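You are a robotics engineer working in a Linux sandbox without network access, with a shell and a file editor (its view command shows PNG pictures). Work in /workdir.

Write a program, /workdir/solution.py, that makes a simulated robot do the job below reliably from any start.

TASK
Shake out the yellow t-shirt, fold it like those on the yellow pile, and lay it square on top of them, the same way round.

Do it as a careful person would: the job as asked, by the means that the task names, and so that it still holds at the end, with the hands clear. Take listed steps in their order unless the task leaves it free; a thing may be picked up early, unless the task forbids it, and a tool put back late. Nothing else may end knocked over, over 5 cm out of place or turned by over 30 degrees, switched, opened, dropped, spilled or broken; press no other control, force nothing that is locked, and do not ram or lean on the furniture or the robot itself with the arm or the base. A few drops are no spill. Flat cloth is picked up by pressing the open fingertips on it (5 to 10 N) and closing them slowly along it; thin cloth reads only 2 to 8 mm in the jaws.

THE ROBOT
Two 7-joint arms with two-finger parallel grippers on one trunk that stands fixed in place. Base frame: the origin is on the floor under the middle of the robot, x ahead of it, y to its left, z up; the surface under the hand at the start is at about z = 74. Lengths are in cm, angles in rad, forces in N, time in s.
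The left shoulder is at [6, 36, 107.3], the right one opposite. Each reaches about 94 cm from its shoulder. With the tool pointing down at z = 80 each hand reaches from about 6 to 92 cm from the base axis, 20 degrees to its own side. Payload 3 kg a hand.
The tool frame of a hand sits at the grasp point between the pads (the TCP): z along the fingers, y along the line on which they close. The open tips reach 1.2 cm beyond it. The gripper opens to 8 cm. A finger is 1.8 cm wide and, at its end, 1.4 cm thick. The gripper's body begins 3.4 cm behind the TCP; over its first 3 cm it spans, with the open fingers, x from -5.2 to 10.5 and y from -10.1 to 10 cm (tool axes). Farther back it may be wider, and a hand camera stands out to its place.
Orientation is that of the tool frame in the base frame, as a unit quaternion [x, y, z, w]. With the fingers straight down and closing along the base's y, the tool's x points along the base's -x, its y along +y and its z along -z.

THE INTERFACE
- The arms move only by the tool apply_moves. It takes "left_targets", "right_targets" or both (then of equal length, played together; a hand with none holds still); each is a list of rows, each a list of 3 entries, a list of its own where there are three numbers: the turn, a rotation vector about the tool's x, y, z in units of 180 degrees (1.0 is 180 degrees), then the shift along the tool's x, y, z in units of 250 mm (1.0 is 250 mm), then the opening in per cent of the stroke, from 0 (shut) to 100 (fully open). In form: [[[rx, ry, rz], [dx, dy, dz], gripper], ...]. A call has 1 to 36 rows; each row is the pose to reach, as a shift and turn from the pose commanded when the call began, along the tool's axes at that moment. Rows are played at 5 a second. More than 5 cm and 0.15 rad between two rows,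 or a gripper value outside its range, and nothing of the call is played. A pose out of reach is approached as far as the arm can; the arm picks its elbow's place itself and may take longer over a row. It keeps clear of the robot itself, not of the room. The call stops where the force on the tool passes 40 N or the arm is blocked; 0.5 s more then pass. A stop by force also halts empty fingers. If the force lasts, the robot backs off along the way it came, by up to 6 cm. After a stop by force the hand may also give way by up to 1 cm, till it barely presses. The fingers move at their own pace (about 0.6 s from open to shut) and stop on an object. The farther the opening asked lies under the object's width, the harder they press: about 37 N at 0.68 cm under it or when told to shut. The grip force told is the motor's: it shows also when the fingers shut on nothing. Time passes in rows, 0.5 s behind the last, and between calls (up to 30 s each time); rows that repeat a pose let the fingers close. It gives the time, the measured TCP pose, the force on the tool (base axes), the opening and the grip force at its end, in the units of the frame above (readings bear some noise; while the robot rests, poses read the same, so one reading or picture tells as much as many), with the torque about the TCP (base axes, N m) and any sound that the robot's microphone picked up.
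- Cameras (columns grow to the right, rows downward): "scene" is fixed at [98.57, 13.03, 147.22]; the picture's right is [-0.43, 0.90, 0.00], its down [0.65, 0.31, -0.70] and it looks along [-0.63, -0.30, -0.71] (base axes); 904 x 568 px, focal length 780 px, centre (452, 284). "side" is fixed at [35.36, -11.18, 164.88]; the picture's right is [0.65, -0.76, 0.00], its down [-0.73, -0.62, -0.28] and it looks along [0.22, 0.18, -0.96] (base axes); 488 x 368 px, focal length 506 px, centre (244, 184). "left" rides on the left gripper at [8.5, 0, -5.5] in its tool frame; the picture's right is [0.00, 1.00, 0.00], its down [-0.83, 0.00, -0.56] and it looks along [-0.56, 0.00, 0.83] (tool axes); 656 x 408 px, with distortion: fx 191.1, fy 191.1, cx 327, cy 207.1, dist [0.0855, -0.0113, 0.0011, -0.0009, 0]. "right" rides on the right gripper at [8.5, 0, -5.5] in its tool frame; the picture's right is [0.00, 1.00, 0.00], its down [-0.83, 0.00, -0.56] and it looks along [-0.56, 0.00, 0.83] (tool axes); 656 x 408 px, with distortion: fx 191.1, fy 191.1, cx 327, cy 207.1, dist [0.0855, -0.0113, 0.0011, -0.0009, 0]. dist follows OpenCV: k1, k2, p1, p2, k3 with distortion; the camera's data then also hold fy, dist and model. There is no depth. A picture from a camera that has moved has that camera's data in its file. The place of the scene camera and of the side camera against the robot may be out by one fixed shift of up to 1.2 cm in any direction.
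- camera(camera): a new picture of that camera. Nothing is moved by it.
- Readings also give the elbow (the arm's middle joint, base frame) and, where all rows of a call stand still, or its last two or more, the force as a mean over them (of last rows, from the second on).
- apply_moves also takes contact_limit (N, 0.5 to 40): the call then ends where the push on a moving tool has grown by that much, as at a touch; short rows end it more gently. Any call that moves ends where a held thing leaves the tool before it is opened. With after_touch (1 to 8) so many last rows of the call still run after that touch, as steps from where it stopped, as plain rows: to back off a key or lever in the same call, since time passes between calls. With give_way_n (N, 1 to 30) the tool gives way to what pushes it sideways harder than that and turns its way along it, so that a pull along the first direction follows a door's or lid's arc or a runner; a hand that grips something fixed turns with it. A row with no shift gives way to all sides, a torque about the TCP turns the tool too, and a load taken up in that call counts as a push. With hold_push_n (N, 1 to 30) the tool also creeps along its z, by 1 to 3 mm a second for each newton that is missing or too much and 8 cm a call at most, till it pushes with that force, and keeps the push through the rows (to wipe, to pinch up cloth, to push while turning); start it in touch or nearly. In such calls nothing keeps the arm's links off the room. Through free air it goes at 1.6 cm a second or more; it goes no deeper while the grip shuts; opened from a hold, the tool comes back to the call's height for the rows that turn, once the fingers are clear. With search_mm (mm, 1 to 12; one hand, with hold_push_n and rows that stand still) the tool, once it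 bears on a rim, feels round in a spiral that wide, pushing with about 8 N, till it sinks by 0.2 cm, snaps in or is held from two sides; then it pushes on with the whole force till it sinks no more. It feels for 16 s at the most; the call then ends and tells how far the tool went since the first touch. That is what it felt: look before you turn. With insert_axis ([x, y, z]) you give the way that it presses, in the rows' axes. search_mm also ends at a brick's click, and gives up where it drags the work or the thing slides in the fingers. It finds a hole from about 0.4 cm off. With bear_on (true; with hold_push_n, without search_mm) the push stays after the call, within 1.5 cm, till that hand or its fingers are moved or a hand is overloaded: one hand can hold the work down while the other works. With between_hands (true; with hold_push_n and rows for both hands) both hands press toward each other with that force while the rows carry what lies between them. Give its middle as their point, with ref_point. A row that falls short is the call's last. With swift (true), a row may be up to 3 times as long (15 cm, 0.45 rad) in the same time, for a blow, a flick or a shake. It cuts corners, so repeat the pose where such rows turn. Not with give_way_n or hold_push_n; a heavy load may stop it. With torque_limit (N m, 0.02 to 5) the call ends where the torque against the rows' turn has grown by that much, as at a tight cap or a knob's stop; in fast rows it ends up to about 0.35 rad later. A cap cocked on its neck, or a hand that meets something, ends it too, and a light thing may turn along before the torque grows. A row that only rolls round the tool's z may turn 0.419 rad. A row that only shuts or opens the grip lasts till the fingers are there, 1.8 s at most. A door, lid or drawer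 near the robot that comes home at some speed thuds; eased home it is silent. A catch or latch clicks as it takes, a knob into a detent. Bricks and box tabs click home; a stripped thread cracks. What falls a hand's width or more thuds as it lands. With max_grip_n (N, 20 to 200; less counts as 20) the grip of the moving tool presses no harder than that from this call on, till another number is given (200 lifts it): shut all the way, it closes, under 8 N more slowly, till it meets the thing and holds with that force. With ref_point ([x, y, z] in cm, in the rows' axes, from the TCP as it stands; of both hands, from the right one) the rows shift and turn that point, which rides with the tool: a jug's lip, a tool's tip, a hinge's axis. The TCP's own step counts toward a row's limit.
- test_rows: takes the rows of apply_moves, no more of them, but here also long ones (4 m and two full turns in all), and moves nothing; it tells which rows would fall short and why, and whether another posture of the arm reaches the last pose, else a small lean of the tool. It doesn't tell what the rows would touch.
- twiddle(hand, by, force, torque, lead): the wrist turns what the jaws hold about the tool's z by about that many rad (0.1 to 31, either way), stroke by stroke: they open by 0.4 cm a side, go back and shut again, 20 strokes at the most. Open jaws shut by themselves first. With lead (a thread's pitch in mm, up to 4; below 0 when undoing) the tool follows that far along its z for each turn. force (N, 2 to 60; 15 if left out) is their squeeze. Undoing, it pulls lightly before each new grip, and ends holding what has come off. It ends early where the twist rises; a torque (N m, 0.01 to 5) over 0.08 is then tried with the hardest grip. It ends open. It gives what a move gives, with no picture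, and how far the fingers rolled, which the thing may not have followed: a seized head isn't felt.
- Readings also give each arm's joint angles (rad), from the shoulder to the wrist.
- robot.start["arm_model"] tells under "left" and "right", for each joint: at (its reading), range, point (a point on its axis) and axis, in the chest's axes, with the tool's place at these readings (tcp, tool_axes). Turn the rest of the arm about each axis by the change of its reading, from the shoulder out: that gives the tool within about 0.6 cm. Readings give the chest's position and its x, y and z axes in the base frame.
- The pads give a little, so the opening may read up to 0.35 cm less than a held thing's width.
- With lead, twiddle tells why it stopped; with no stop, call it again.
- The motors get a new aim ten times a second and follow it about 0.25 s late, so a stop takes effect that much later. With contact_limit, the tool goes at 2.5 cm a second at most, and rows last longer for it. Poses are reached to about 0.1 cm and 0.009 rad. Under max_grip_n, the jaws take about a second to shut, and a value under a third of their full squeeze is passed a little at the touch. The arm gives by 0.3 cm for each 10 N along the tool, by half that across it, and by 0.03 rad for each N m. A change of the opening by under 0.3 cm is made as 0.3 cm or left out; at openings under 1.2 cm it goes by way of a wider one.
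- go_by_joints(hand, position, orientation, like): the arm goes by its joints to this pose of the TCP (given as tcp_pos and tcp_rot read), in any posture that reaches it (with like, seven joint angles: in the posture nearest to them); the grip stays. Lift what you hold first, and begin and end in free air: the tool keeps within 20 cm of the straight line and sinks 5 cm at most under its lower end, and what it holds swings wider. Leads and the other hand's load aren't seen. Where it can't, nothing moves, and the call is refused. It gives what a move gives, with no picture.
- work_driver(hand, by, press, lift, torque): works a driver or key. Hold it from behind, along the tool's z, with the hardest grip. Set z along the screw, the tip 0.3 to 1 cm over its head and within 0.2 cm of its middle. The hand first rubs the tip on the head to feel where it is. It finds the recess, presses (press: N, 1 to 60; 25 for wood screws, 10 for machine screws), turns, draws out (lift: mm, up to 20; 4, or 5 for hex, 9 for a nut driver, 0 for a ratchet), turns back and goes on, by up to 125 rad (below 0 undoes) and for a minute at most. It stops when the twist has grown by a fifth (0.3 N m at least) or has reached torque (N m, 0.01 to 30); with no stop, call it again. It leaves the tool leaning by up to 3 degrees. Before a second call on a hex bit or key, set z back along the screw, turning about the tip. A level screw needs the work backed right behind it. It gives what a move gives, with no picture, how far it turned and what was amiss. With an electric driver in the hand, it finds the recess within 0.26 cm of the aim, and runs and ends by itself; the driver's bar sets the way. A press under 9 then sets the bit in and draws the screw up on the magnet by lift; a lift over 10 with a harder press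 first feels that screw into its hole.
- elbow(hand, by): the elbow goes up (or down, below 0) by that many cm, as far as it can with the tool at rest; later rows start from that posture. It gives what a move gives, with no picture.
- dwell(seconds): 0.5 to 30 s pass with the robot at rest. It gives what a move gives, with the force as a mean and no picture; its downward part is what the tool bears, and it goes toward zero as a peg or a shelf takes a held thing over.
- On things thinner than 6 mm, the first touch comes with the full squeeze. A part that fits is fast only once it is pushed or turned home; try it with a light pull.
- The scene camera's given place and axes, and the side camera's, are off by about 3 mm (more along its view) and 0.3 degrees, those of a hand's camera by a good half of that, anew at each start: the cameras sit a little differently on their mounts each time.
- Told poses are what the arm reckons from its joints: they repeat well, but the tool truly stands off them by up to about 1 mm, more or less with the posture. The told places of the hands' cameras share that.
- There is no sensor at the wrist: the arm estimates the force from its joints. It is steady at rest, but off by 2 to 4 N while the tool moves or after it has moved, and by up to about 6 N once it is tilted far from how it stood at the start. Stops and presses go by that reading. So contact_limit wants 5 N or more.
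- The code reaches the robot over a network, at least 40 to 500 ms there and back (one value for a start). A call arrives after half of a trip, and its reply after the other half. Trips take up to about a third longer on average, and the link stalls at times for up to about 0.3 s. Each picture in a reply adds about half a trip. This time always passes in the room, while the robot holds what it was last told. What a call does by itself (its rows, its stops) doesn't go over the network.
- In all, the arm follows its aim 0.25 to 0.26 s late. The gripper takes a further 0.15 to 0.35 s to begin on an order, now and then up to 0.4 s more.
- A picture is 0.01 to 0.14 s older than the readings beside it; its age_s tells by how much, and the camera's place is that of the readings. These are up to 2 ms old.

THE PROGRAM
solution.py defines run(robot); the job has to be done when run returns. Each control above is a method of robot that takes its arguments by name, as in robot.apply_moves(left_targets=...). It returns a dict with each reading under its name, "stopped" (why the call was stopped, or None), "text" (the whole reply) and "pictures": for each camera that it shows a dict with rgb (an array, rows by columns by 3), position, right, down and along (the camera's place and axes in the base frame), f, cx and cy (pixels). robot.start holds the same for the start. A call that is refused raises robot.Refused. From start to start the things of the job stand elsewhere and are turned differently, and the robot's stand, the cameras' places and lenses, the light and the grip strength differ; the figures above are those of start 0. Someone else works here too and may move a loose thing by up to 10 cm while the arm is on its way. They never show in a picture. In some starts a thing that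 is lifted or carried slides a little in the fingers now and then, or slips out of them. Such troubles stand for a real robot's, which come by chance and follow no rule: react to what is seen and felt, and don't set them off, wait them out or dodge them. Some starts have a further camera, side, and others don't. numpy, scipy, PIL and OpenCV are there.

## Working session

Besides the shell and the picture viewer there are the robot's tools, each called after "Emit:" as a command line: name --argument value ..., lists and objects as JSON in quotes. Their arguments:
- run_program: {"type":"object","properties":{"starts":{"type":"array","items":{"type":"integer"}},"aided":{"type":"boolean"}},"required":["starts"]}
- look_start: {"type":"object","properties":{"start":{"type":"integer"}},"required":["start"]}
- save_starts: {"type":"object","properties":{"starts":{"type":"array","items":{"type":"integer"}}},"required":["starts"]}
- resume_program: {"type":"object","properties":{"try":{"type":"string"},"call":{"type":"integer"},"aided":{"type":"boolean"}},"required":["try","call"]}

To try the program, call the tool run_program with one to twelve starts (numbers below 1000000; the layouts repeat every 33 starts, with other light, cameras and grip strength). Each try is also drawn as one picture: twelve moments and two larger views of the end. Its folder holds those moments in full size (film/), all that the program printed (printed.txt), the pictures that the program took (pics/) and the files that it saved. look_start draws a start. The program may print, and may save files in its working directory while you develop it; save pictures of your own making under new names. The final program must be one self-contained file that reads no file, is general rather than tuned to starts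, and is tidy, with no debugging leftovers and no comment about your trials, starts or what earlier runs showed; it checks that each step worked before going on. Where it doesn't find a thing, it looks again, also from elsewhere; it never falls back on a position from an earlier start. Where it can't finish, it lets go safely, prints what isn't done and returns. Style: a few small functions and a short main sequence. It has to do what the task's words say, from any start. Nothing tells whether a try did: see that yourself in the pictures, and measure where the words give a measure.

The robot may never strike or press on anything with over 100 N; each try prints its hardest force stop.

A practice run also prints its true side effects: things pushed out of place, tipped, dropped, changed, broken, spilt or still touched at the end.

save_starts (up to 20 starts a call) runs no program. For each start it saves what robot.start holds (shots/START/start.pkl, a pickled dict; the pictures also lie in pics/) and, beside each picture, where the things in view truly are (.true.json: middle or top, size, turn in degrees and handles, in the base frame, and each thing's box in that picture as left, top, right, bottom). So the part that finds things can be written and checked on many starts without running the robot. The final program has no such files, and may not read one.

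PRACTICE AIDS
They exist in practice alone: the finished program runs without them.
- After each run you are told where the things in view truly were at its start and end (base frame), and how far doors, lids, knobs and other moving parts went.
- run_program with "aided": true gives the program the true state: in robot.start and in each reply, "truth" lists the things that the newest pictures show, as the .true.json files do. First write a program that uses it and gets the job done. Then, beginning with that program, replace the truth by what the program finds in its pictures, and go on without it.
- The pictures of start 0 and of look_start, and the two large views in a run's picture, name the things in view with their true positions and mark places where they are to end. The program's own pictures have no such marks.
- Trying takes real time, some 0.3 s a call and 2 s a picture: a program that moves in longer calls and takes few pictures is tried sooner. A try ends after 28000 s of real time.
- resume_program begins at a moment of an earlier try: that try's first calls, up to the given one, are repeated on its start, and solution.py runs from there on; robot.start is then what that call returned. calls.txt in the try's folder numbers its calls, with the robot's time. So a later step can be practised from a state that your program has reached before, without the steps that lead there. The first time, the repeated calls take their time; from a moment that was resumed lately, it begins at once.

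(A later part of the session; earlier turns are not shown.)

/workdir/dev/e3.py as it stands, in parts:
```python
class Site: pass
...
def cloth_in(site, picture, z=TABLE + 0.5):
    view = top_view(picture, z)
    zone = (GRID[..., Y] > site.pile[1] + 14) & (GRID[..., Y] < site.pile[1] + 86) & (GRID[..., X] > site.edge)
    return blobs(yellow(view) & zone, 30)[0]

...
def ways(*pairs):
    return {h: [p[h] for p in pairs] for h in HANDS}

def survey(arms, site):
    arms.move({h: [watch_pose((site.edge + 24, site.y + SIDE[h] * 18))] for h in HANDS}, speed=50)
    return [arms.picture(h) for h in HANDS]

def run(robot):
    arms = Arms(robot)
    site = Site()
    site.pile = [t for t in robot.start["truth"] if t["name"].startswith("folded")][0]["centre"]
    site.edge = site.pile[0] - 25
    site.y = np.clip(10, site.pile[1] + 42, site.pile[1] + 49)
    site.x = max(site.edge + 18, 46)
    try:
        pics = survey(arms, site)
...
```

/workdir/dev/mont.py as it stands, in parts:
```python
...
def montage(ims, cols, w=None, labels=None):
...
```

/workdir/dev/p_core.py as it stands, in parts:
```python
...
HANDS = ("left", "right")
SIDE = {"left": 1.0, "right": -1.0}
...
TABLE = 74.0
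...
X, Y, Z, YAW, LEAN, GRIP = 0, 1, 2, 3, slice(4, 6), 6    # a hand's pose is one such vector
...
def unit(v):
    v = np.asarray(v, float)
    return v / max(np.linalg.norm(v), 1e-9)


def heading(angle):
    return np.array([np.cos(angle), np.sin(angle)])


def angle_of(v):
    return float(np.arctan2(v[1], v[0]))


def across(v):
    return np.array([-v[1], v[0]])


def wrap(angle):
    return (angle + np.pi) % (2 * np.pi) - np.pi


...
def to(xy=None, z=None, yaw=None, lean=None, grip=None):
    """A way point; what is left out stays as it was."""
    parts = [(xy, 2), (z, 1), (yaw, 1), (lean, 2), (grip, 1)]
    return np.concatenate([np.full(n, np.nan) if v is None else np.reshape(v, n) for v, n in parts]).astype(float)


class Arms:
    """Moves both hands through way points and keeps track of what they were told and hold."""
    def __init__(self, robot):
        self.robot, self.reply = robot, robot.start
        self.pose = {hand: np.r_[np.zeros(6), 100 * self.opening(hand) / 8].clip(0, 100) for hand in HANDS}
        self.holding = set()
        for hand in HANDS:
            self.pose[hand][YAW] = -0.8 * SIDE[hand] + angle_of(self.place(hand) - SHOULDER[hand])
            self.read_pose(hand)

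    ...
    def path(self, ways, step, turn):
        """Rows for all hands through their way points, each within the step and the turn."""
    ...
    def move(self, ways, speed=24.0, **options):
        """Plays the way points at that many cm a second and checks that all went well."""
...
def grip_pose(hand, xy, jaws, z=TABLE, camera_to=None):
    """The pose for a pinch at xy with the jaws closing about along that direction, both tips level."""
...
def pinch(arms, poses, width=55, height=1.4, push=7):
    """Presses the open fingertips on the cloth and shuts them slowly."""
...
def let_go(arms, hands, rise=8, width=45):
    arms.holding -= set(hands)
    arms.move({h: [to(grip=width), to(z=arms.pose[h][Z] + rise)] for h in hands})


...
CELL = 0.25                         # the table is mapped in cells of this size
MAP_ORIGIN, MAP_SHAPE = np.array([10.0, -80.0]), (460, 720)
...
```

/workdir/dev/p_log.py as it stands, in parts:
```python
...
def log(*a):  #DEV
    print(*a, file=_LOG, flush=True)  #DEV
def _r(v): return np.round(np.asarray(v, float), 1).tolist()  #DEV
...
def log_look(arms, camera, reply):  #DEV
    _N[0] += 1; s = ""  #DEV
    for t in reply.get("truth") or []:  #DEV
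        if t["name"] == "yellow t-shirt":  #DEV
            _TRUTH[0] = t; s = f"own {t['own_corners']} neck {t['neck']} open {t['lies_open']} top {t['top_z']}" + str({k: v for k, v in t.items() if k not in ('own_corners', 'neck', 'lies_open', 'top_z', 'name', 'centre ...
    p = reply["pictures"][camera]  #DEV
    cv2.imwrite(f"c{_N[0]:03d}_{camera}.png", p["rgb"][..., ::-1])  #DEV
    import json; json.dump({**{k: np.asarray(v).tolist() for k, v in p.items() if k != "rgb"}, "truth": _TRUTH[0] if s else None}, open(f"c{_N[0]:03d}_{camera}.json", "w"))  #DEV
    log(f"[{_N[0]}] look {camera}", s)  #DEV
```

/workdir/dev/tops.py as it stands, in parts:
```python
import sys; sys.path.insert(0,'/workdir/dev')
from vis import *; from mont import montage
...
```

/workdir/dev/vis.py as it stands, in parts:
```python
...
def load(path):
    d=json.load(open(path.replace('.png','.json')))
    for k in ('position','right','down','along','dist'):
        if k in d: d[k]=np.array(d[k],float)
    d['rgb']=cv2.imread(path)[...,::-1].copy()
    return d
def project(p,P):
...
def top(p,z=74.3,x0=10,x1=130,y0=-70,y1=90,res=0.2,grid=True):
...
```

```bash
cd /workdir; ls runs/006_start0; cat runs/006_start0/log.txt | cut -c1-230
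```

```text
c002_left.json
c002_left.png
c003_right.json
c003_right.png
c010_right.json
c010_right.png
c018_left.json
c018_left.png
c023_side.json
c023_side.png
c024_left.json
c024_left.png
c025_right.json
c025_right.png
c028_right.json
c028_right.png
c033_scene.json
c033_scene.png
c035_scene.json
c035_scene.png
c039_left.json
c039_left.png
c040_right.json
c040_right.png
calls.txt
film
film.png
log.txt
pics
printed.txt
solution.py
[1] t=1.3 w=1 n=2 swift l:[55.0, 23.7, 116.0] y0.00 L0.20 F[0.3, 0.5, 3.8] o7.99 r:[55.0, -12.3, 116.0] y0.00 L0.20 F[2.9, 1.1, 0.2] o7.99 
[2] look left own [[50.0, 5.3, 74.2], [56.3, -0.1, 74.5], [55.8, -5.8, 74.1], [52.8, 11.9, 74.1]] neck [67.3, -0.6, 74.9] open 0.18 top 82.8{}
[3] look right own [[50.0, 5.3, 74.2], [56.3, -0.1, 74.5], [55.8, -5.8, 74.1], [52.8, 11.9, 74.1]] neck [67.3, -0.6, 74.9] open 0.18 top 82.8{}
[4] t=4.8 w=6 n=4 swift l:[51.6, 11.9, 84.2] y-0.70 L0.00 F[-0.3, 0.6, 0.5] o4.36 
[5] t=6.3 w=9 n=3 l:[51.7, 11.9, 76.6] y-0.70 L0.00 F[-0.2, 0.6, 2.5] o4.36 
[6] t=10.9 w=57 n=11 hold_push_n l:[51.7, 11.9, 75.4] y-0.70 L0.01 F[0.8, -0.3, 7.3] o0.47 
[7] t=13.6 w=119 n=8 r:[41.9, -48.1, 112.0] y0.00 L0.00 F[1.4, 0.2, 0.3] o7.99 l:[51.7, 12.0, 93.7] y-0.70 L0.01 F[0.9, -0.1, 2.1] o0.45 
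[8] t=20.3 w=255 n=28 l:[48.9, 33.8, 93.7] y0.00 L0.00 F[0.3, 0.0, 0.9] o0.43 
[9] t=22.9 w=293 n=4 swift r:[45.1, -12.4, 108.0] y0.00 L0.20 F[2.3, -1.3, 0.1] o7.99 
[10] look right own [[47.2, 25.1, 74.1], [50.8, -3.0, 74.2], [48.7, 4.7, 74.1], [49.9, 33.9, 91.5]] neck [52.2, 28.2, 74.4] open 0.27 top 95.2{}
tail [50.66150074 -1.00195899] [ 0.04424963 -0.99902051] length 44.74171185181315
[11] t=26.3 w=335 n=4 swift r:[50.7, -1.0, 84.3] y1.62 L0.00 F[1.4, -0.8, 0.7] o4.43 
[12] t=28.0 w=354 n=3 r:[50.7, -1.1, 76.6] y1.62 L0.00 F[1.2, -1.5, 0.8] o4.43 
[13] t=32.9 w=404 n=11 hold_push_n r:[50.8, -1.0, 75.4] y1.61 L0.01 F[1.0, -1.7, 6.9] o0.34 
[14] t=35.0 w=427 n=3 l:[48.9, 33.8, 101.7] y0.00 L0.00 F[0.5, -1.2, 2.2] o3.64 
[15] t=37.0 w=449 n=5 l:[41.9, 53.8, 111.7] y0.00 L0.00 F[0.5, -0.7, 1.4] o3.64 r:[50.8, -1.0, 93.6] y1.61 L0.01 F[2.0, -0.7, -1.4] o0.34 
[16] t=45.4 w=534 n=33 r:[49.0, -22.2, 93.8] y0.00 L0.00 F[0.8, -0.6, 0.3] o0.32 
[17] t=47.2 w=555 n=4 swift l:[44.9, 23.8, 107.7] y0.00 L0.20 F[1.2, -0.2, -0.7] o7.99 
[18] look left own [[43.2, -9.3, 74.2], [47.3, -21.8, 93.1], [50.5, -3.9, 74.1], [56.8, 20.8, 74.3]] neck [42.8, 12.0, 75.0] open 0.31 top 94.3{}
tail [55.66220338 19.75192799] [0.04389831 0.999036  ] length 52.57639723693125
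[19] t=50.0 w=586 n=4 swift l:[55.6, 19.9, 83.9] y-1.61 L0.00 F[0.8, 0.8, 1.6] o4.39 
[20] t=51.7 w=602 n=3 l:[55.5, 19.8, 76.3] y-1.61 L0.00 F[0.1, 0.3, 1.8] o4.39 
[21] t=55.5 w=642 n=11 hold_push_n l:[55.6, 19.8, 75.5] y-1.61 L0.00 F[1.4, -0.9, 7.7] o0.4 
[22] t=62.0 w=710 n=26 l:[36.9, 30.5, 81.9] y-1.61 L0.10 F[0.1, -0.7, -0.3] o0.4 r:[36.9, -19.0, 81.8] y0.00 L0.00 F[1.3, -0.7, -0.3] o0.32 
[23] look side own [[52.3, 0.9, 74.2], [35.3, -18.8, 81.2], [68.4, -3.8, 74.4], [36.8, 31.8, 80.9]] neck [56.5, 22.0, 74.2] open 0.61 top 82.7{}
[24] look left own [[52.3, 0.9, 74.2], [35.3, -18.8, 81.2], [68.4, -3.8, 74.4], [36.9, 31.8, 80.9]] neck [56.5, 22.0, 74.2] open 0.61 top 82.7{}
[25] look right own [[52.3, 0.9, 74.2], [35.3, -18.8, 81.2], [68.4, -3.8, 74.4], [36.9, 31.8, 80.9]] neck [56.5, 22.0, 74.2] open 0.61 top 82.7{}
[26] t=66.4 w=754 n=3 r:[37.0, -19.0, 89.8] y0.00 L0.00 F[2.5, -0.4, 1.4] o3.62 
[27] t=68.4 w=771 n=4 swift r:[51.1, -4.2, 115.6] y0.00 L0.20 F[1.3, -1.4, 1.2] o7.99 
[28] look right own [[52.3, 0.9, 74.2], [34.3, -20.8, 74.1], [68.4, -3.8, 74.4], [36.8, 31.8, 80.9]] neck [56.5, 22.0, 74.2] open 0.63 top 82.7{}
third right [66.04518536 -3.45424332] [ 0.85240732 -0.52287834]
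[29] t=71.1 w=798 n=4 swift r:[66.0, -3.4, 84.1] y-0.55 L0.00 F[1.4, -0.2, 2.7] o4.39 
[30] t=72.9 w=814 n=3 r:[66.0, -3.5, 76.2] y-0.55 L0.00 F[2.7, -1.6, 0.8] o4.39 
[31] t=78.1 w=858 n=11 hold_push_n r:[66.0, -3.4, 75.4] y-0.55 L0.01 F[1.7, -0.9, 6.6] o0.34 
[32] t=84.1 w=919 n=25 l:[61.1, 29.5, 127.9] y0.00 L0.00 F[-0.9, -2.9, -0.1] o0.4 r:[61.1, -18.4, 127.7] y0.00 L0.00 F[2.8, 2.8, -0.1] o0.36 
[33] look scene own [[62.7, 22.7, 94.2], [57.1, -9.8, 93.2], [63.6, -18.2, 127.0], [59.5, 29.5, 126.8]] neck [61.8, 6.9, 119.2] open 0.12 top 128.6{}
[34] t=88.7 w=962 n=8 swift l:[61.1, 29.5, 125.8] y0.00 L0.00 F[0.4, -2.6, 0.7] o0.4 r:[61.1, -18.4, 125.7] y0.00 L0.00 F[1.7, 3.3, 0.0] o0.36 
[35] look scene own [[61.8, 22.7, 92.3], [57.1, -9.8, 91.3], [63.7, -18.3, 125.1], [59.5, 29.5, 124.8]] neck [61.5, 6.8, 117.3] open 0.13 top 126.6{}
[36] t=95.0 w=1018 n=22 l:[43.0, 29.6, 76.5] y0.00 L0.00 F[-0.9, -2.7, 3.3] o0.38 r:[43.0, -18.2, 76.3] y0.00 L0.00 F[3.3, 1.8, 1.3] o0.36 
[37] t=97.0 w=1031 n=3 l:[43.0, 29.7, 84.4] y0.00 L0.00 F[0.3, -1.2, 1.2] o3.58 r:[42.9, -18.3, 84.2] y0.00 L0.00 F[2.9, -1.5, 0.6] o3.56 
[38] t=99.0 w=1036 n=4 swift l:[55.2, 23.6, 115.8] y0.00 L0.20 F[1.2, -0.5, 0.8] o7.99 r:[55.1, -12.4, 115.7] y0.00 L0.20 F[2.2, -0.5, 1.3] o7.99 
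[39] look left own [[74.3, 22.0, 74.4], [74.2, -11.9, 74.2], [42.3, -20.8, 75.3], [45.4, 29.7, 74.7]] neck [50.2, 6.2, 74.6] open 0.72 top 77.6{}
[40] look right own [[74.3, 22.0, 74.4], [74.2, -11.9, 74.2], [42.3, -20.8, 75.3], [45.4, 29.7, 74.7]] neck [50.2, 6.2, 74.6] open 0.72 top 77.6{}
```

```bash
cd /workdir; cat > dev/tv.py <<'EOF'
"""tv.py out cols file... : top views centred on the shirt, with true key points"""
import sys; sys.path.insert(0,'/workdir/dev')
from vis import *; from mont import montage
import os
out,cols=sys.argv[1],int(sys.argv[2])
hx,hy,res=[float(v) for v in os.environ.get('BOX','32,38,0.2').split(',')]
ims=[];fs=sys.argv[3:]
for f in fs:
    p=load(f); t=p.get('truth')
    if 'C' in os.environ: c=[float(v) for v in os.environ['C'].split(',')]
    elif t: c=t['centre']
    else:
        big=top(p,74.3,20,110,-30,70,0.5,False).astype(float); b,g,r=np.moveaxis(big,-1,0)
        m=((r-b>0.3*(r+b)+4)&(g>0.55*r)&(g<0.95*r)).astype(np.uint8)
        n,lab,st,ce=cv2.connectedComponentsWithStats(m)
        ok=[i for i in range(1,n) if st[i,4]>400]
        i=min(ok,key=lambda i:ce[i][0]) if ok else 0
        c=[110-ce[i][1]*0.5,70-ce[i][0]*0.5]
    x1,y1=round(c[0]+hx),round(c[1]+hy)
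    im=top(p,z=float(os.environ.get('Z',74.3)),x0=x1-2*hx,x1=x1,y0=y1-2*hy,y1=y1,res=res)
    if t and not os.environ.get('NOT'):
        for q,col in zip(t['own_corners']+[t['neck']],[(0,0,255),(255,0,255),(255,0,0),(255,255,0),(0,0,0)]):
            cv2.circle(im,(int((y1-q[1])/res),int((x1-q[0])/res)),3,col,-1)
    ims.append(im)
cv2.imwrite(out,montage(ims,cols,labels=[f.split('runs/')[-1].replace('start','').replace('.png','') for f in fs]))
EOF
python3 dev/tv.py viz/a.png 4 $(for s in 0 1 3 4 7 10 17 19 25 31; do ls runs/006_start$s/c*_right.png | tail -1; done; ls runs/006_start{2,24}/c02*_right.png | awk 'NR%2==0')
python3 dev/tv.py viz/b.png 4 $(for s in 0 1 3 4 7 10 17 19 25 31; do ls runs/006_start$s/c02[89]_*.png | tail -1; done)
```

```text
(no output)
```

View /workdir/viz/a.png

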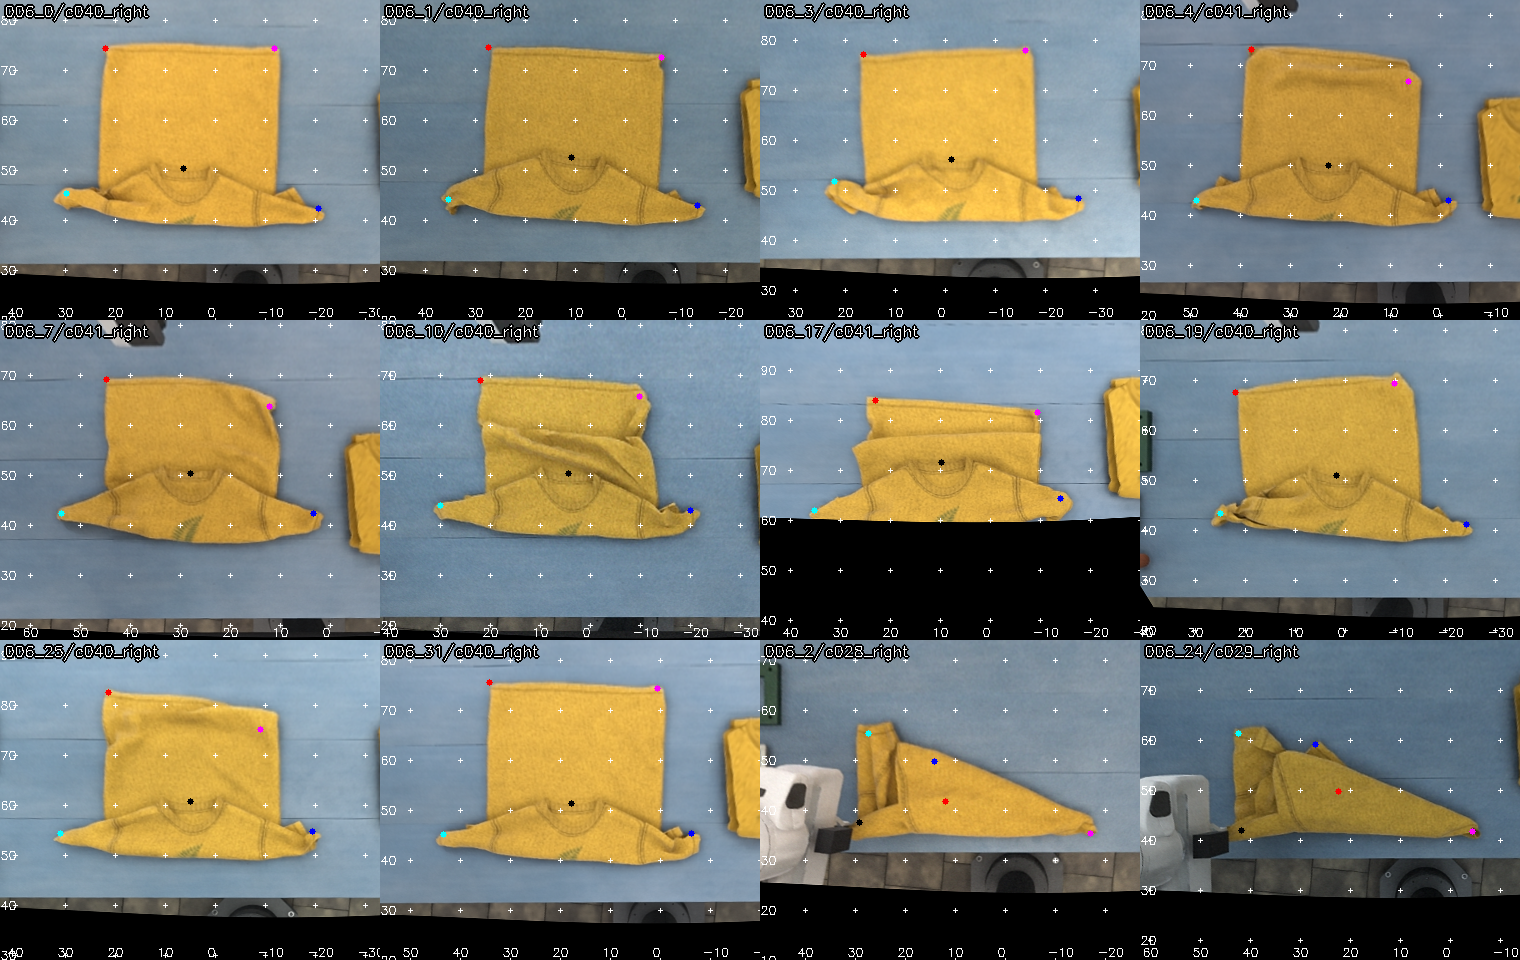

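View /workdir/viz/b.png

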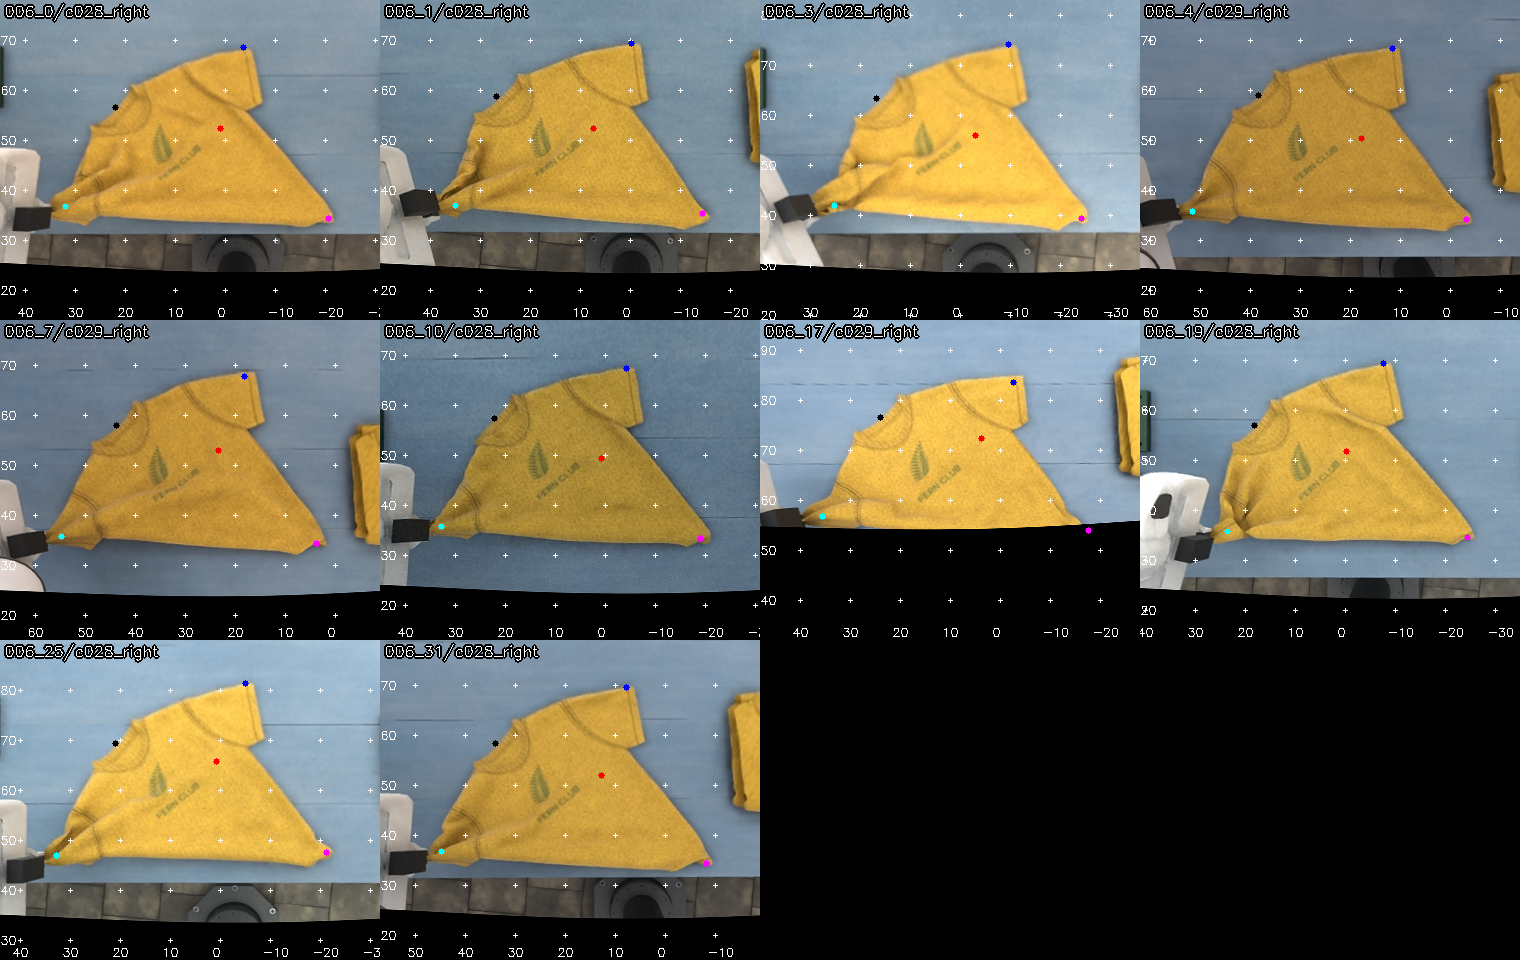

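```bash
cd /workdir; python3 - <<'EOF'
import sys; sys.path.insert(0,'dev')
from vis import *; from mont import montage
ims=[]
for f in ['runs/006_start4/c029_right.png','runs/006_start31/c028_right.png']:
    p=load(f); t=p['truth']; n=np.array(t['neck'][:2]); s=np.array(t['own_corners'][2][:2]); h=np.array(t['own_corners'][1][:2])
    print(np.linalg.norm(s-n),np.linalg.norm(h-n),np.linalg.norm(h-s))
    d=h-n; ang=np.arctan2(d[1],d[0])-np.arctan2(17,46)
    a=np.array([np.cos(ang),np.sin(ang)]); l=np.array([-a[1],a[0]])
    res=0.075
    V,U=np.meshgrid(np.arange(-5,52,res),np.arange(-28,32,res),indexing='ij')
    P=n+V[...,None]*a+U[...,None]*l
    u,v=project(p,np.dstack([P,np.full(U.shape,74.3)]))
    im=cv2.remap(p['rgb'],u.astype('f'),v.astype('f'),cv2.INTER_CUBIC)[...,::-1].copy()
    for y in range(0,52,5):
        cv2.putText(im,str(y),(0,int((y+5)/res)+4),0,0.4,(255,255,255),1)
        for x in range(-25,32,5):
            cv2.drawMarker(im,(int((x+28)/res),int((y+5)/res)),(255,255,255),0,5,1)
            cv2.putText(im,str(x),(int((x+28)/res)-8,12),0,0.4,(255,255,255),1)
    ims.append(im)
cv2.imwrite('viz/a.png',np.hstack(ims))
EOF
grep -h "tail\|look\|STOP" runs/006_start{2,24}/log.txt | cut -c1-200; grep -h "tail" runs/006_start*/log.txt | awk '{printf "%.0f ", $NF}'; grep -l "STOP\|MISS" runs/006_start*/log.txt
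```

```text
28.36776339438835 48.39690072721599 37.22539455801643
28.40158446284291 48.55975700103944 38.847908566613974
[2] look left own [[55.9, -1.2, 74.2], [64.0, -3.0, 74.5], [66.3, -8.2, 74.1], [55.1, 5.9, 74.1]] neck [73.8, 2.0, 74.9] open 0.17 top 82.8{}
[3] look right own [[55.9, -1.2, 74.2], [64.0, -3.0, 74.5], [66.3, -8.2, 74.1], [55.1, 5.9, 74.1]] neck [73.8, 2.0, 74.9] open 0.17 top 82.8{}
[10] look right own [[46.0, 23.3, 74.1], [52.9, -4.3, 74.2], [48.5, 2.6, 74.1], [47.6, 34.1, 91.1]] neck [49.6, 27.0, 74.2] open 0.28 top 94.1{}
tail [52.74883137 -2.0158341 ] [ 0.12558431 -0.99208295] length 45.91203895754056
[18] look left own [[48.3, -2.2, 75.2], [47.5, -21.2, 93.1], [51.3, -5.5, 74.1], [61.1, 14.8, 74.6]] neck [50.3, 16.1, 75.5] open 0.29 top 94.2{}
tail [49.22835244 13.51853398] [0.13582378 0.99073301] length 45.81926187239206
[23] look side own [[41.6, 11.8, 74.2], [35.6, -14.8, 81.1], [49.7, 14.0, 74.1], [55.4, 27.3, 74.3]] neck [37.4, 29.1, 81.3] open 0.33 top 82.5{}
[24] look left own [[41.6, 11.8, 74.2], [35.6, -14.8, 81.1], [49.7, 14.0, 74.1], [55.4, 27.3, 74.3]] neck [37.4, 29.1, 81.3] open 0.33 top 82.5{}
[25] look right own [[41.6, 11.8, 74.2], [35.6, -14.8, 81.1], [49.7, 14.0, 74.1], [55.4, 27.3, 74.3]] neck [37.4, 29.1, 81.3] open 0.33 top 82.5{}
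[28] look right own [[41.6, 12.0, 74.2], [35.3, -17.1, 74.5], [49.7, 14.1, 74.1], [55.4, 27.4, 74.3]] neck [37.5, 29.1, 81.3] open 0.35 top 82.5{}
[2] look left own [[56.1, 20.5, 74.2], [64.1, 18.4, 74.5], [66.1, 13.0, 74.1], [55.7, 27.7, 74.1]] neck [74.2, 22.7, 74.9] open 0.18 top 82.8{}
[3] look right own [[56.1, 20.5, 74.2], [64.1, 18.4, 74.5], [66.1, 13.0, 74.1], [55.7, 27.7, 74.1]] neck [74.2, 22.7, 74.9] open 0.18 top 82.8{}
[10] look right own [[50.2, 35.5, 74.2], [57.3, 9.2, 74.2], [52.3, 16.3, 74.1], [51.9, 46.9, 91.1]] neck [55.7, 38.0, 74.1] open 0.28 top 94.5{}
tail [57.32172543 11.20360715] [ 0.21413728 -0.97680357] length 45.65147634051602
[19] look left own [[50.0, 8.5, 74.2], [52.4, -9.4, 92.8], [58.8, 8.2, 74.1], [65.2, 27.9, 74.8]] neck [50.8, 28.7, 74.5] open 0.29 top 93.6{}
tail [52.06571072 27.25107977] [-0.03285536  0.99946012] length 46.60222543895635
[24] look side own [[49.8, 22.2, 74.6], [40.4, -3.2, 80.8], [59.1, 27.0, 74.3], [61.3, 42.4, 74.1]] neck [41.9, 41.6, 81.1] open 0.33 top 81.9{}
[25] look left own [[49.8, 22.2, 74.6], [40.4, -3.2, 80.8], [59.1, 27.0, 74.3], [61.3, 42.4, 74.1]] neck [41.9, 41.6, 81.1] open 0.33 top 81.9{}
[26] look right own [[49.8, 22.2, 74.6], [40.4, -3.2, 80.8], [59.1, 27.0, 74.3], [61.3, 42.4, 74.1]] neck [41.9, 41.6, 81.1] open 0.33 top 81.9{}
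[29] look right own [[49.7, 22.3, 74.6], [41.6, -4.4, 75.4], [59.1, 27.0, 74.3], [61.3, 42.4, 74.1]] neck [41.9, 41.6, 81.1] open 0.34 top 81.9{}
45 53 44 52 44 54 46 52 45 48 46 46 46 47 45 53 45 51 43 52 44 54 44 52 
```

View /workdir/viz/a.png

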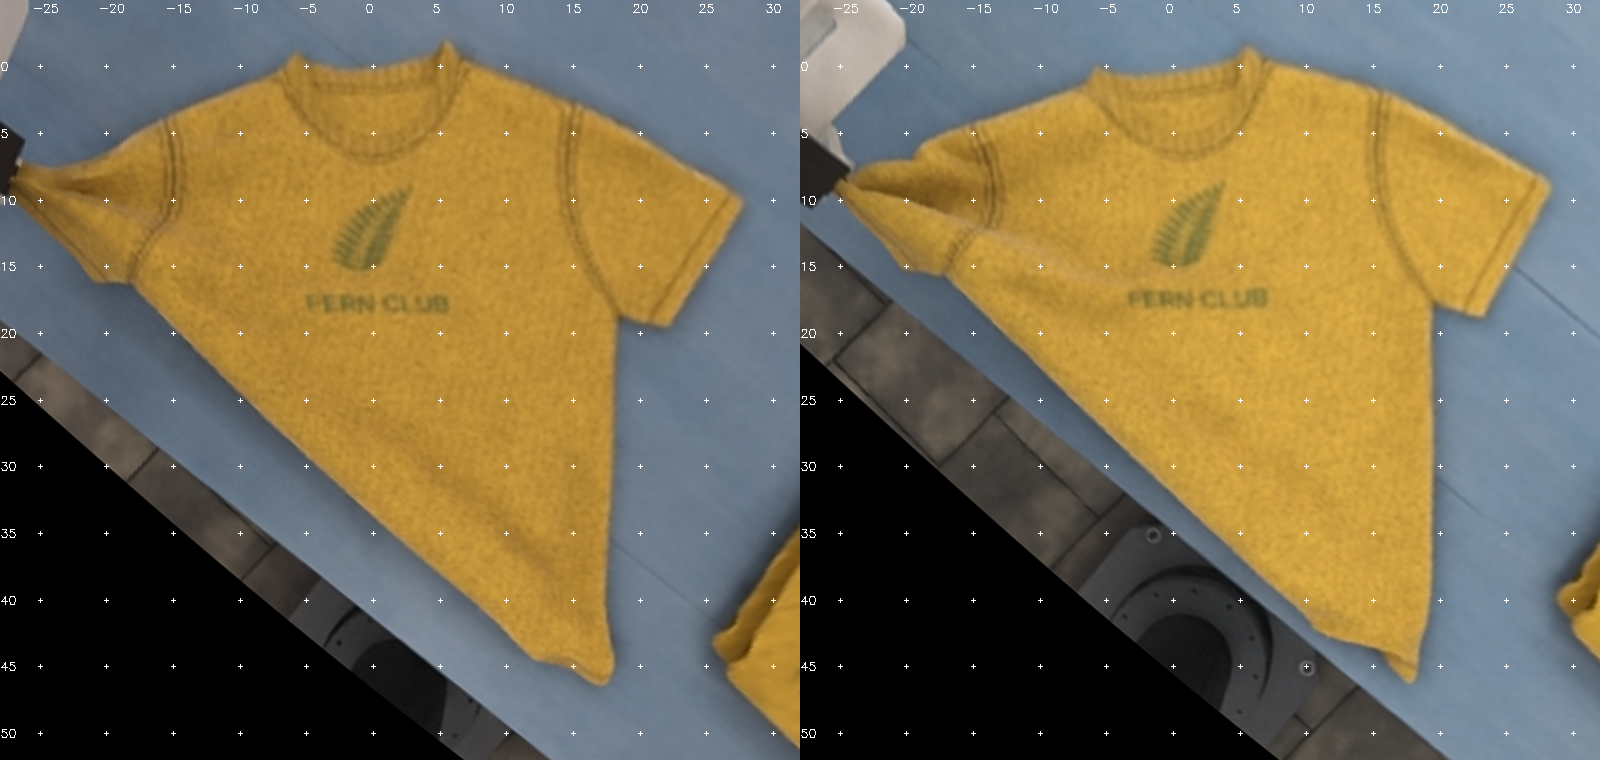

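```bash
cd /workdir; cat > dev/p_fit.py <<'EOF'


# ---------------------------------------------------------------- the shirt's cut

# Half the outline of the flat shirt, as (sideways, down) from the back of the neck.
CUT = np.array([(0, 0), (5.7, -1), (15.2, 3.2), (27.3, 10.3), (21.7, 19.7), (17.7, 18.5), (17.6, 46.5), (0, 46.5)])
PARTS = ("collar", "shoulder", "sleeve", "cuff", "armpit", "side", "hem")


def outline():
    """Points along the whole outline, their outward normals, and the part and side of each."""
    points, normals, names = [], [], []
    for side in (1, -1):
        for part, a, b in zip(PARTS, CUT, CUT[1:]):
            count = int(np.linalg.norm(b - a) * 1.5)
            points += list((a + (b - a) * (np.arange(count)[:, None] + 0.5) / count) * [side, 1])
            normals += [-across(unit(b - a)) * [side, 1]] * count
            names += [(part, side)] * count
    return np.array(points), np.array(normals), names


OUTLINE, NORMALS, NAMES = outline()


class Frame:
    """Where a garment lies: the back of its neck and the direction from there to its hem."""

    def __init__(self, neck, angle):
        self.neck, self.angle = np.array(neck, float), float(angle)
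        self.down = heading(angle)
        self.sideways = across(self.down)

    def at(self, points):
        return self.neck + np.asarray(points, float) @ [self.sideways, self.down]

    def local(self, points):
        return (points - self.neck) @ np.transpose([self.sideways, self.down])


def sample(field, points):
    return ndimage.map_coordinates(field, ((points - MAP_ORIGIN) / CELL).T, order=1, mode="nearest")


def edge_distance(mask):
    """Distance to the mask's edge, negative inside."""
    return CELL * np.where(mask, 0.5 - ndimage.distance_transform_edt(mask), ndimage.distance_transform_edt(~mask) - 0.5)


def fit_shirt(mask):
    """The frame in which most of the flat outline lies on the mask's edge, and the share of each part that does."""
    coarse, reach = cv2.GaussianBlur(mask[::2, ::2].astype(np.float32), (0, 0), 0.8), 64
    inner = OUTLINE - [0, 22]
    best = (-np.inf, None)
    for angle in np.radians(np.arange(0, 360, 4)):
        frame, kernel = Frame((0, 0), angle), np.zeros((2 * reach + 1,) * 2, np.float32)
        for sign in (1, -1):
            np.add.at(kernel, tuple(np.round(frame.at(inner + 0.9 * sign * NORMALS) / (2 * CELL)).astype(int).T + reach), -sign)
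        score = cv2.filter2D(coarse, -1, kernel, borderType=cv2.BORDER_CONSTANT)
        cell = np.unravel_index(score.argmax(), score.shape)
        if score[cell] > best[0]:
            best = score[cell], np.r_[MAP_ORIGIN + 2 * CELL * np.array(cell) - 22 * frame.down, angle]
    distance = edge_distance(mask)
    found = optimize.least_squares(lambda p: sample(distance, Frame(p[:2], p[2]).at(OUTLINE)), best[1],
                                   loss="arctan", f_scale=0.8, x_scale=[1, 1, 0.05]).x
    frame = Frame(found[:2], found[2])
    on_edge = (sample(distance, frame.at(OUTLINE - 1.3 * NORMALS)) < 0) & (sample(distance, frame.at(OUTLINE + 1.3 * NORMALS)) > 0)
    return frame, {name: np.mean([hit for hit, n in zip(on_edge, NAMES) if n == name]) for name in set(NAMES)}
EOF
python3 - <<'EOF'
import re
s=open('/workdir/dev/p_core.py').read()
s=s.replace("""        self.holding = set()
""","""        self.holding = set()
        for hand in HANDS:  #DEV
            if self.reply[hand + "_finger_force"] > 10: self.holding.add(hand); self.pose[hand][GRIP] = 0  #DEV
""")
open('/workdir/dev/p_core.py','w').write(s)
s=open('/workdir/dev/e3.py').read()
open('/workdir/dev/e_base.py','w').write(s[:s.index('def run(robot)')])
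EOF
cat > dev/e4.py <<'EOF'
def make_site(px, py):
    site = Site(); site.pile = [px, py]
    site.edge = site.pile[0] - 25
    site.y = np.clip(10, site.pile[1] + 42, site.pile[1] + 49)
    site.x = max(site.edge + 18, 46)
    return site

def see(arms, site):
    pics = survey(arms, site)
    return cloth_in(site, pics[0], TABLE + 0.3) & cloth_in(site, pics[1], TABLE + 0.3)

def show_fit(frame, parts):
    log("fit", _r(frame.neck), round(np.degrees(wrap(frame.angle)), 1), {p: (round(float(parts[p, 1]), 1), round(float(parts[p, -1]), 1)) for p in PARTS})

def shoulders(arms, site, frame, u=15.0, v=4.8):
    spots = sorted([frame.at((u, v)), frame.at((-u, v))], key=lambda p: -p[1])
    pinch(arms, {h: grip_pose(h, p, frame.down) for h, p in zip(HANDS, spots)})
    turn = wrap(np.pi / 2 - angle_of(spots[0] - spots[1]))
    yaws = {h: arms.pose[h][YAW] + turn for h in HANDS}
    w = 2 * u
    L = 46.5 - v
    top = TABLE + L + 8
    def pr(x, z):
        return {h: to((x, site.y + SIDE[h] * w / 2), z, yaws[h], (0, 0)) for h in HANDS}
    xe = site.edge + 2.5 + v
    arms.move(ways({h: to(z=TABLE + 12) for h in HANDS}, pr(site.x + 12, top)))
    arms.move(ways(*[pr(site.x + 12, top + dz) for dz in (10, 10, -2, -2) * 2]), speed=65)
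    far = xe + L + 6
    arms.move(ways(pr(far, top), pr(far, top), pr(far, TABLE + L + 2), pr(xe + 4, TABLE + 2.5), pr(xe, TABLE + 2)))
    let_go(arms, HANDS)

def run(robot):
    arms = Arms(robot)
    site = make_site(56, -43.3)
    try:
        arms.move({h: [to(z=TABLE + 3)] for h in arms.holding})
        let_go(arms, list(arms.holding))
        frame, parts = fit_shirt(see(arms, site)); show_fit(frame, parts)
        shoulders(arms, site, frame)
        frame, parts = fit_shirt(see(arms, site)); show_fit(frame, parts)
    except Setback as e:
        log("SETBACK", e); print("SETBACK", e)
EOF
cat dev/p_core.py dev/p_fit.py dev/p_log.py dev/e_base.py dev/e4.py > solution.py
cd /tmp/w; python3 - <<'EOF'
import sys,runpy,time,glob; sys.path.insert(0,'/workdir/dev')
from vis import load
import numpy as np
g=runpy.run_path('/workdir/solution.py')
for f,py in [('006_start4/c029_right',-18.3),('006_start0/c028_right',-43.3),('006_start0/c040_right',-43.3),('006_start2/c028_right',-43.3)]:
    p=load('/workdir/runs/'+f+'.png'); site=g['make_site'](46,py); t=time.time()
    fr,parts=g['fit_shirt'](g['cloth_in'](site,p,74.3))
    print(f,time.time()-t,fr.neck,np.degrees(fr.angle),p['truth']['neck'],{q:(round(float(parts[q,1]),1),round(float(parts[q,-1]),1)) for q in g['PARTS']})
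EOF
```

```text
006_start4/c029_right 0.45134639739990234 [59.05766929 38.08524519] 218.82508290495565 [59.0, 38.3, 74.2] {'collar': (1.0, 1.0), 'shoulder': (1.0, 1.0), 'sleeve': (1.0, 0.8), 'cuff': (1.0, 0.2), 'armpit': (0.8, 0.0), 'side': (1.0, 0.0), 'hem': (0.2, 0.0)}
006_start0/c028_right 0.4892311096191406 [56.21573158 21.75957321] 224.74008240074343 [56.5, 22.0, 74.2] {'collar': (1.0, 1.0), 'shoulder': (1.0, 1.0), 'sleeve': (1.0, 0.3), 'cuff': (1.0, 0.0), 'armpit': (0.8, 0.0), 'side': (0.9, 0.0), 'hem': (0.1, 0.0)}
006_start0/c040_right 0.5074498653411865 [28.29048189  6.61476128] 357.4071109171465 [50.2, 6.2, 74.6] {'collar': (0.0, 0.0), 'shoulder': (0.0, 0.0), 'sleeve': (0.0, 0.0), 'cuff': (0.4, 0.6), 'armpit': (0.0, 0.8), 'side': (1.0, 1.0), 'hem': (1.0, 1.0)}
006_start2/c028_right 0.5292377471923828 [81.54150279 11.63764157] 179.6798949544803 [37.5, 29.1, 81.3] {'collar': (0.0, 0.0), 'shoulder': (0.0, 0.0), 'sleeve': (0.0, 0.0), 'cuff': (0.0, 0.0), 'armpit': (0.0, 0.0), 'side': (0.0, 0.7), 'hem': (1.0, 1.0)}
```

Emit:
resume_program --try "006_start0" --call 25 --aided true

```text
start 0: the program ran to its end; ended at 87 s after 9 calls; force stops 0; side effects: party tee is still touched; picture: runs/007_start0/film.png
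truly, at the start (base frame, cm): yellow t-shirt middle [57.6, 2.6, 77.0], its own corners (two of the hem, then the upper outer ends) [[50.0, 5.3, 74.2], [56.3, -0.1, 74.5], [55.8, -5.8, 74.1], [52.8, 11.9, 74.1]], the middle of its top edge [67.3, -0.6, 74.9], 18% lying open; folded yellow t-shirt middle [56.0, -43.3, 77.1], turned -89.0 degrees; folded yellow t-shirt middle [56.8, -42.8, 75.0], turned -91.0 degrees; eaves frame middle [63.0, 54.0, 74.5], turned -90.0 degrees; potted nerve plant middle [39.0, 46.5, 77.3], turned -90.0 degrees; glasshouse roof middle [49.0, 54.0, 77.3], turned -90.0 degrees
truly, at the end (base frame, cm): yellow t-shirt middle [60.8, -7.8, 99.2], its own corners (two of the hem, then the upper outer ends) [[57.4, -6.5, 74.1], [61.7, -13.2, 82.1], [64.8, -15.8, 114.4], [67.3, -7.4, 85.5]], the middle of its top edge [68.4, -11.0, 112.5], 9% lying open
SETBACK the left hand holds nothing
```

```bash
cd /workdir; d=$(ls -d runs/* | tail -1); echo $d; cat $d/log.txt | cut -c1-200; tail -3 $d/calls.txt; python3 dev/tv.py viz/a.png 4 $d/c*.png
```

```text
runs/007_start0
[1] t=66.6 w=365 n=2 l:[36.8, 30.5, 77.0] y-1.61 L0.10 F[1.6, -0.3, 1.8] o0.4 r:[37.0, -19.1, 77.0] y0.00 L0.01 F[1.7, -0.7, 3.7] o0.32 
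[2] t=68.6 w=375 n=3 l:[36.9, 30.5, 84.9] y-1.61 L0.12 F[0.5, 1.3, 0.0] o3.6 r:[37.0, -19.1, 84.9] y0.00 L0.01 F[1.5, -1.0, 1.0] o3.62 
[3] t=71.2 w=378 n=4 swift l:[55.1, 23.6, 115.9] y0.00 L0.20 F[0.8, 0.0, 1.3] o7.97 r:[54.8, -12.3, 116.1] y0.00 L0.20 F[2.0, -0.5, 0.6] o7.99 
[4] look left own [[52.3, 0.9, 74.2], [34.7, -20.4, 74.2], [68.4, -3.8, 74.4], [36.3, 31.9, 74.9]] neck [56.6, 22.0, 74.2] open 0.65 top 77.7{}
[5] look right own [[52.3, 0.9, 74.2], [34.7, -20.4, 74.2], [68.4, -3.8, 74.4], [36.3, 31.9, 74.9]] neck [56.6, 22.0, 74.2] open 0.65 top 77.7{}
fit [56.0, 22.0] -134.8 {'collar': (1.0, 1.0), 'shoulder': (1.0, 0.3), 'sleeve': (1.0, 0.3), 'cuff': (1.0, 0.0), 'armpit': (0.8, 0.0), 'side': (0.8, 0.0), 'hem': (0.1, 0.0)}
[6] t=76.0 w=384 n=4 swift l:[42.0, 29.0, 84.1] y-0.78 L0.00 F[0.4, 1.4, 3.6] o4.37 r:[63.2, 7.9, 84.3] y-0.78 L0.00 F[1.3, -0.7, 0.5] o4.39 
[7] t=78.4 w=391 n=3 l:[41.9, 29.2, 76.6] y-0.78 L0.00 F[2.0, 1.0, 2.1] o4.37 r:[63.3, 7.9, 76.6] y-0.78 L0.00 F[2.0, 0.6, 2.0] o4.39 
[8] t=83.0 w=413 n=11 hold_push_n l:[41.8, 29.1, 75.6] y-0.78 L0.00 F[1.4, -0.5, 6.7] o0.0 r:[63.3, 7.9, 75.4] y-0.78 L0.01 F[0.7, -1.1, 8.0] o0.36 
[9] t=86.9 w=436 n=12 l:[61.2, 20.5, 123.5] y-1.57 L0.00 F[0.1, -1.4, -0.1] o0.0 r:[61.1, -9.4, 123.4] y-1.57 L0.00 F[1.8, -0.6, -0.1] o0.36 
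SETBACK the left hand holds nothing
32 78.4 s apply_moves
33 83.0 s apply_moves
34 86.9 s apply_moves
```

View /workdir/viz/a.png

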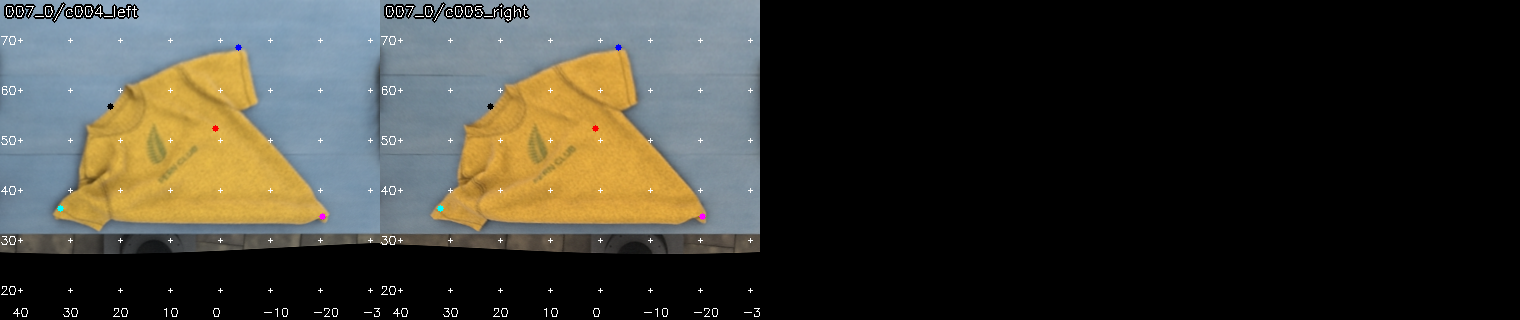

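```bash
cd /workdir; python3 - <<'EOF'
s=open('dev/e4.py').read()
s=s[:s.index('def run(robot)')]
s=s.replace("def shoulders(arms, site, frame, u=15.0, v=4.8):\n    spots = sorted([frame.at((u, v)), frame.at((-u, v))], key=lambda p: -p[1])",
"""def snap(mask, spot, inward, inset=1.6):
    line = spot + np.arange(-4, 10, 0.1)[:, None] * inward
    return line[np.argmax(sample(edge_distance(mask), line) < -inset)]

def shoulders(arms, site, mask, frame, u=15.0, v=4.8):
    spots = sorted([snap(mask, frame.at((s * u, v)), frame.down) for s in (1, -1)], key=lambda p: -p[1])""")
s+='''
def side_fold(arms, site, frame, side, line=10.6):
    """side: sign of u"""
    src = np.array([(25.2, 10.9), (16.2, 44.5)])
    hands = ["right", "left"] if frame.at((side * 20, 20))[1] > frame.at((0, 20))[1] else ["left", "right"]
    poses = {h: grip_pose(h, frame.at(p * [side, 1]), frame.sideways) for h, p in zip(hands, src)}
    pinch(arms, poses)
    way = {h: [] for h in hands}
    for h, p in zip(hands, src):
        r = p[0] - line
        for a in np.radians([25, 55, 90, 125, 155, 180]):
            way[h].append(to(frame.at((side * (line + (r - 0.5) * np.cos(a)), p[1])), TABLE + 1.2 + 0.8 * r * np.sin(a) + 1.0 * a / np.pi))
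    arms.move(way, speed=15)
    let_go(arms, hands, width=35)
'''
open('dev/e_fold.py','w').write(s)
EOF
cat > dev/e4.py <<'EOF'
def run(robot):
    arms = Arms(robot)
    site = make_site(56, -43.3)
    try:
        arms.move({h: [to(z=TABLE + 3)] for h in arms.holding})
        let_go(arms, list(arms.holding))
        mask = see(arms, site); frame, parts = fit_shirt(mask); show_fit(frame, parts)
        shoulders(arms, site, mask, frame)
        mask = see(arms, site); frame, parts = fit_shirt(mask); show_fit(frame, parts)
        shoulders(arms, site, mask, frame)
        mask = see(arms, site); frame, parts = fit_shirt(mask); show_fit(frame, parts)
    except Setback as e:
        log("SETBACK", e); print("SETBACK", e)
EOF
cat > dev/mk.sh <<'EOF'
cd /workdir; cat dev/p_core.py dev/p_fit.py dev/p_log.py dev/e_base.py dev/e_fold.py "$@" > solution.py; python3 -m py_compile solution.py; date
EOF
cat > dev/last.sh <<'EOF'
cd /workdir; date; d=$(ls -d runs/* | tail -1); echo $d; sed 's/own \[\[.*neck/neck/' $d/log.txt | cut -c1-190; tail -1 $d/calls.txt; python3 dev/tv.py viz/a.png ${1:-4} $(ls $d/c*_${2:-right}.png)
EOF
sh dev/mk.sh dev/e4.py
```

```text
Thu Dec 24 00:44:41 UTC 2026
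```

Emit:
resume_program --try "006_start0" --call 25 --aided true

```text
start 0: the program ran to its end; ended at 120 s after 21 calls; force stops 0; side effects: party tee is still touched; picture: runs/008_start0/film.png
truly, at the start (base frame, cm): yellow t-shirt middle [57.6, 2.6, 77.0], its own corners (two of the hem, then the upper outer ends) [[50.0, 5.3, 74.2], [56.3, -0.1, 74.5], [55.8, -5.8, 74.1], [52.8, 11.9, 74.1]], the middle of its top edge [67.3, -0.6, 74.9], 18% lying open; folded yellow t-shirt middle [56.0, -43.3, 77.1], turned -89.0 degrees; folded yellow t-shirt middle [56.8, -42.8, 75.0], turned -91.0 degrees; eaves frame middle [63.0, 54.0, 74.5], turned -90.0 degrees; potted nerve plant middle [39.0, 46.5, 77.3], turned -90.0 degrees; glasshouse roof middle [49.0, 54.0, 77.3], turned -90.0 degrees
truly, at the end (base frame, cm): yellow t-shirt middle [68.8, 6.7, 106.0], its own corners (two of the hem, then the upper outer ends) [[68.6, 25.8, 85.1], [66.5, -6.4, 80.4], [69.8, -16.6, 115.1], [65.9, 22.7, 115.3]], the middle of its top edge [72.9, 5.6, 116.2], 16% lying open
SETBACK the left hand fell short
```

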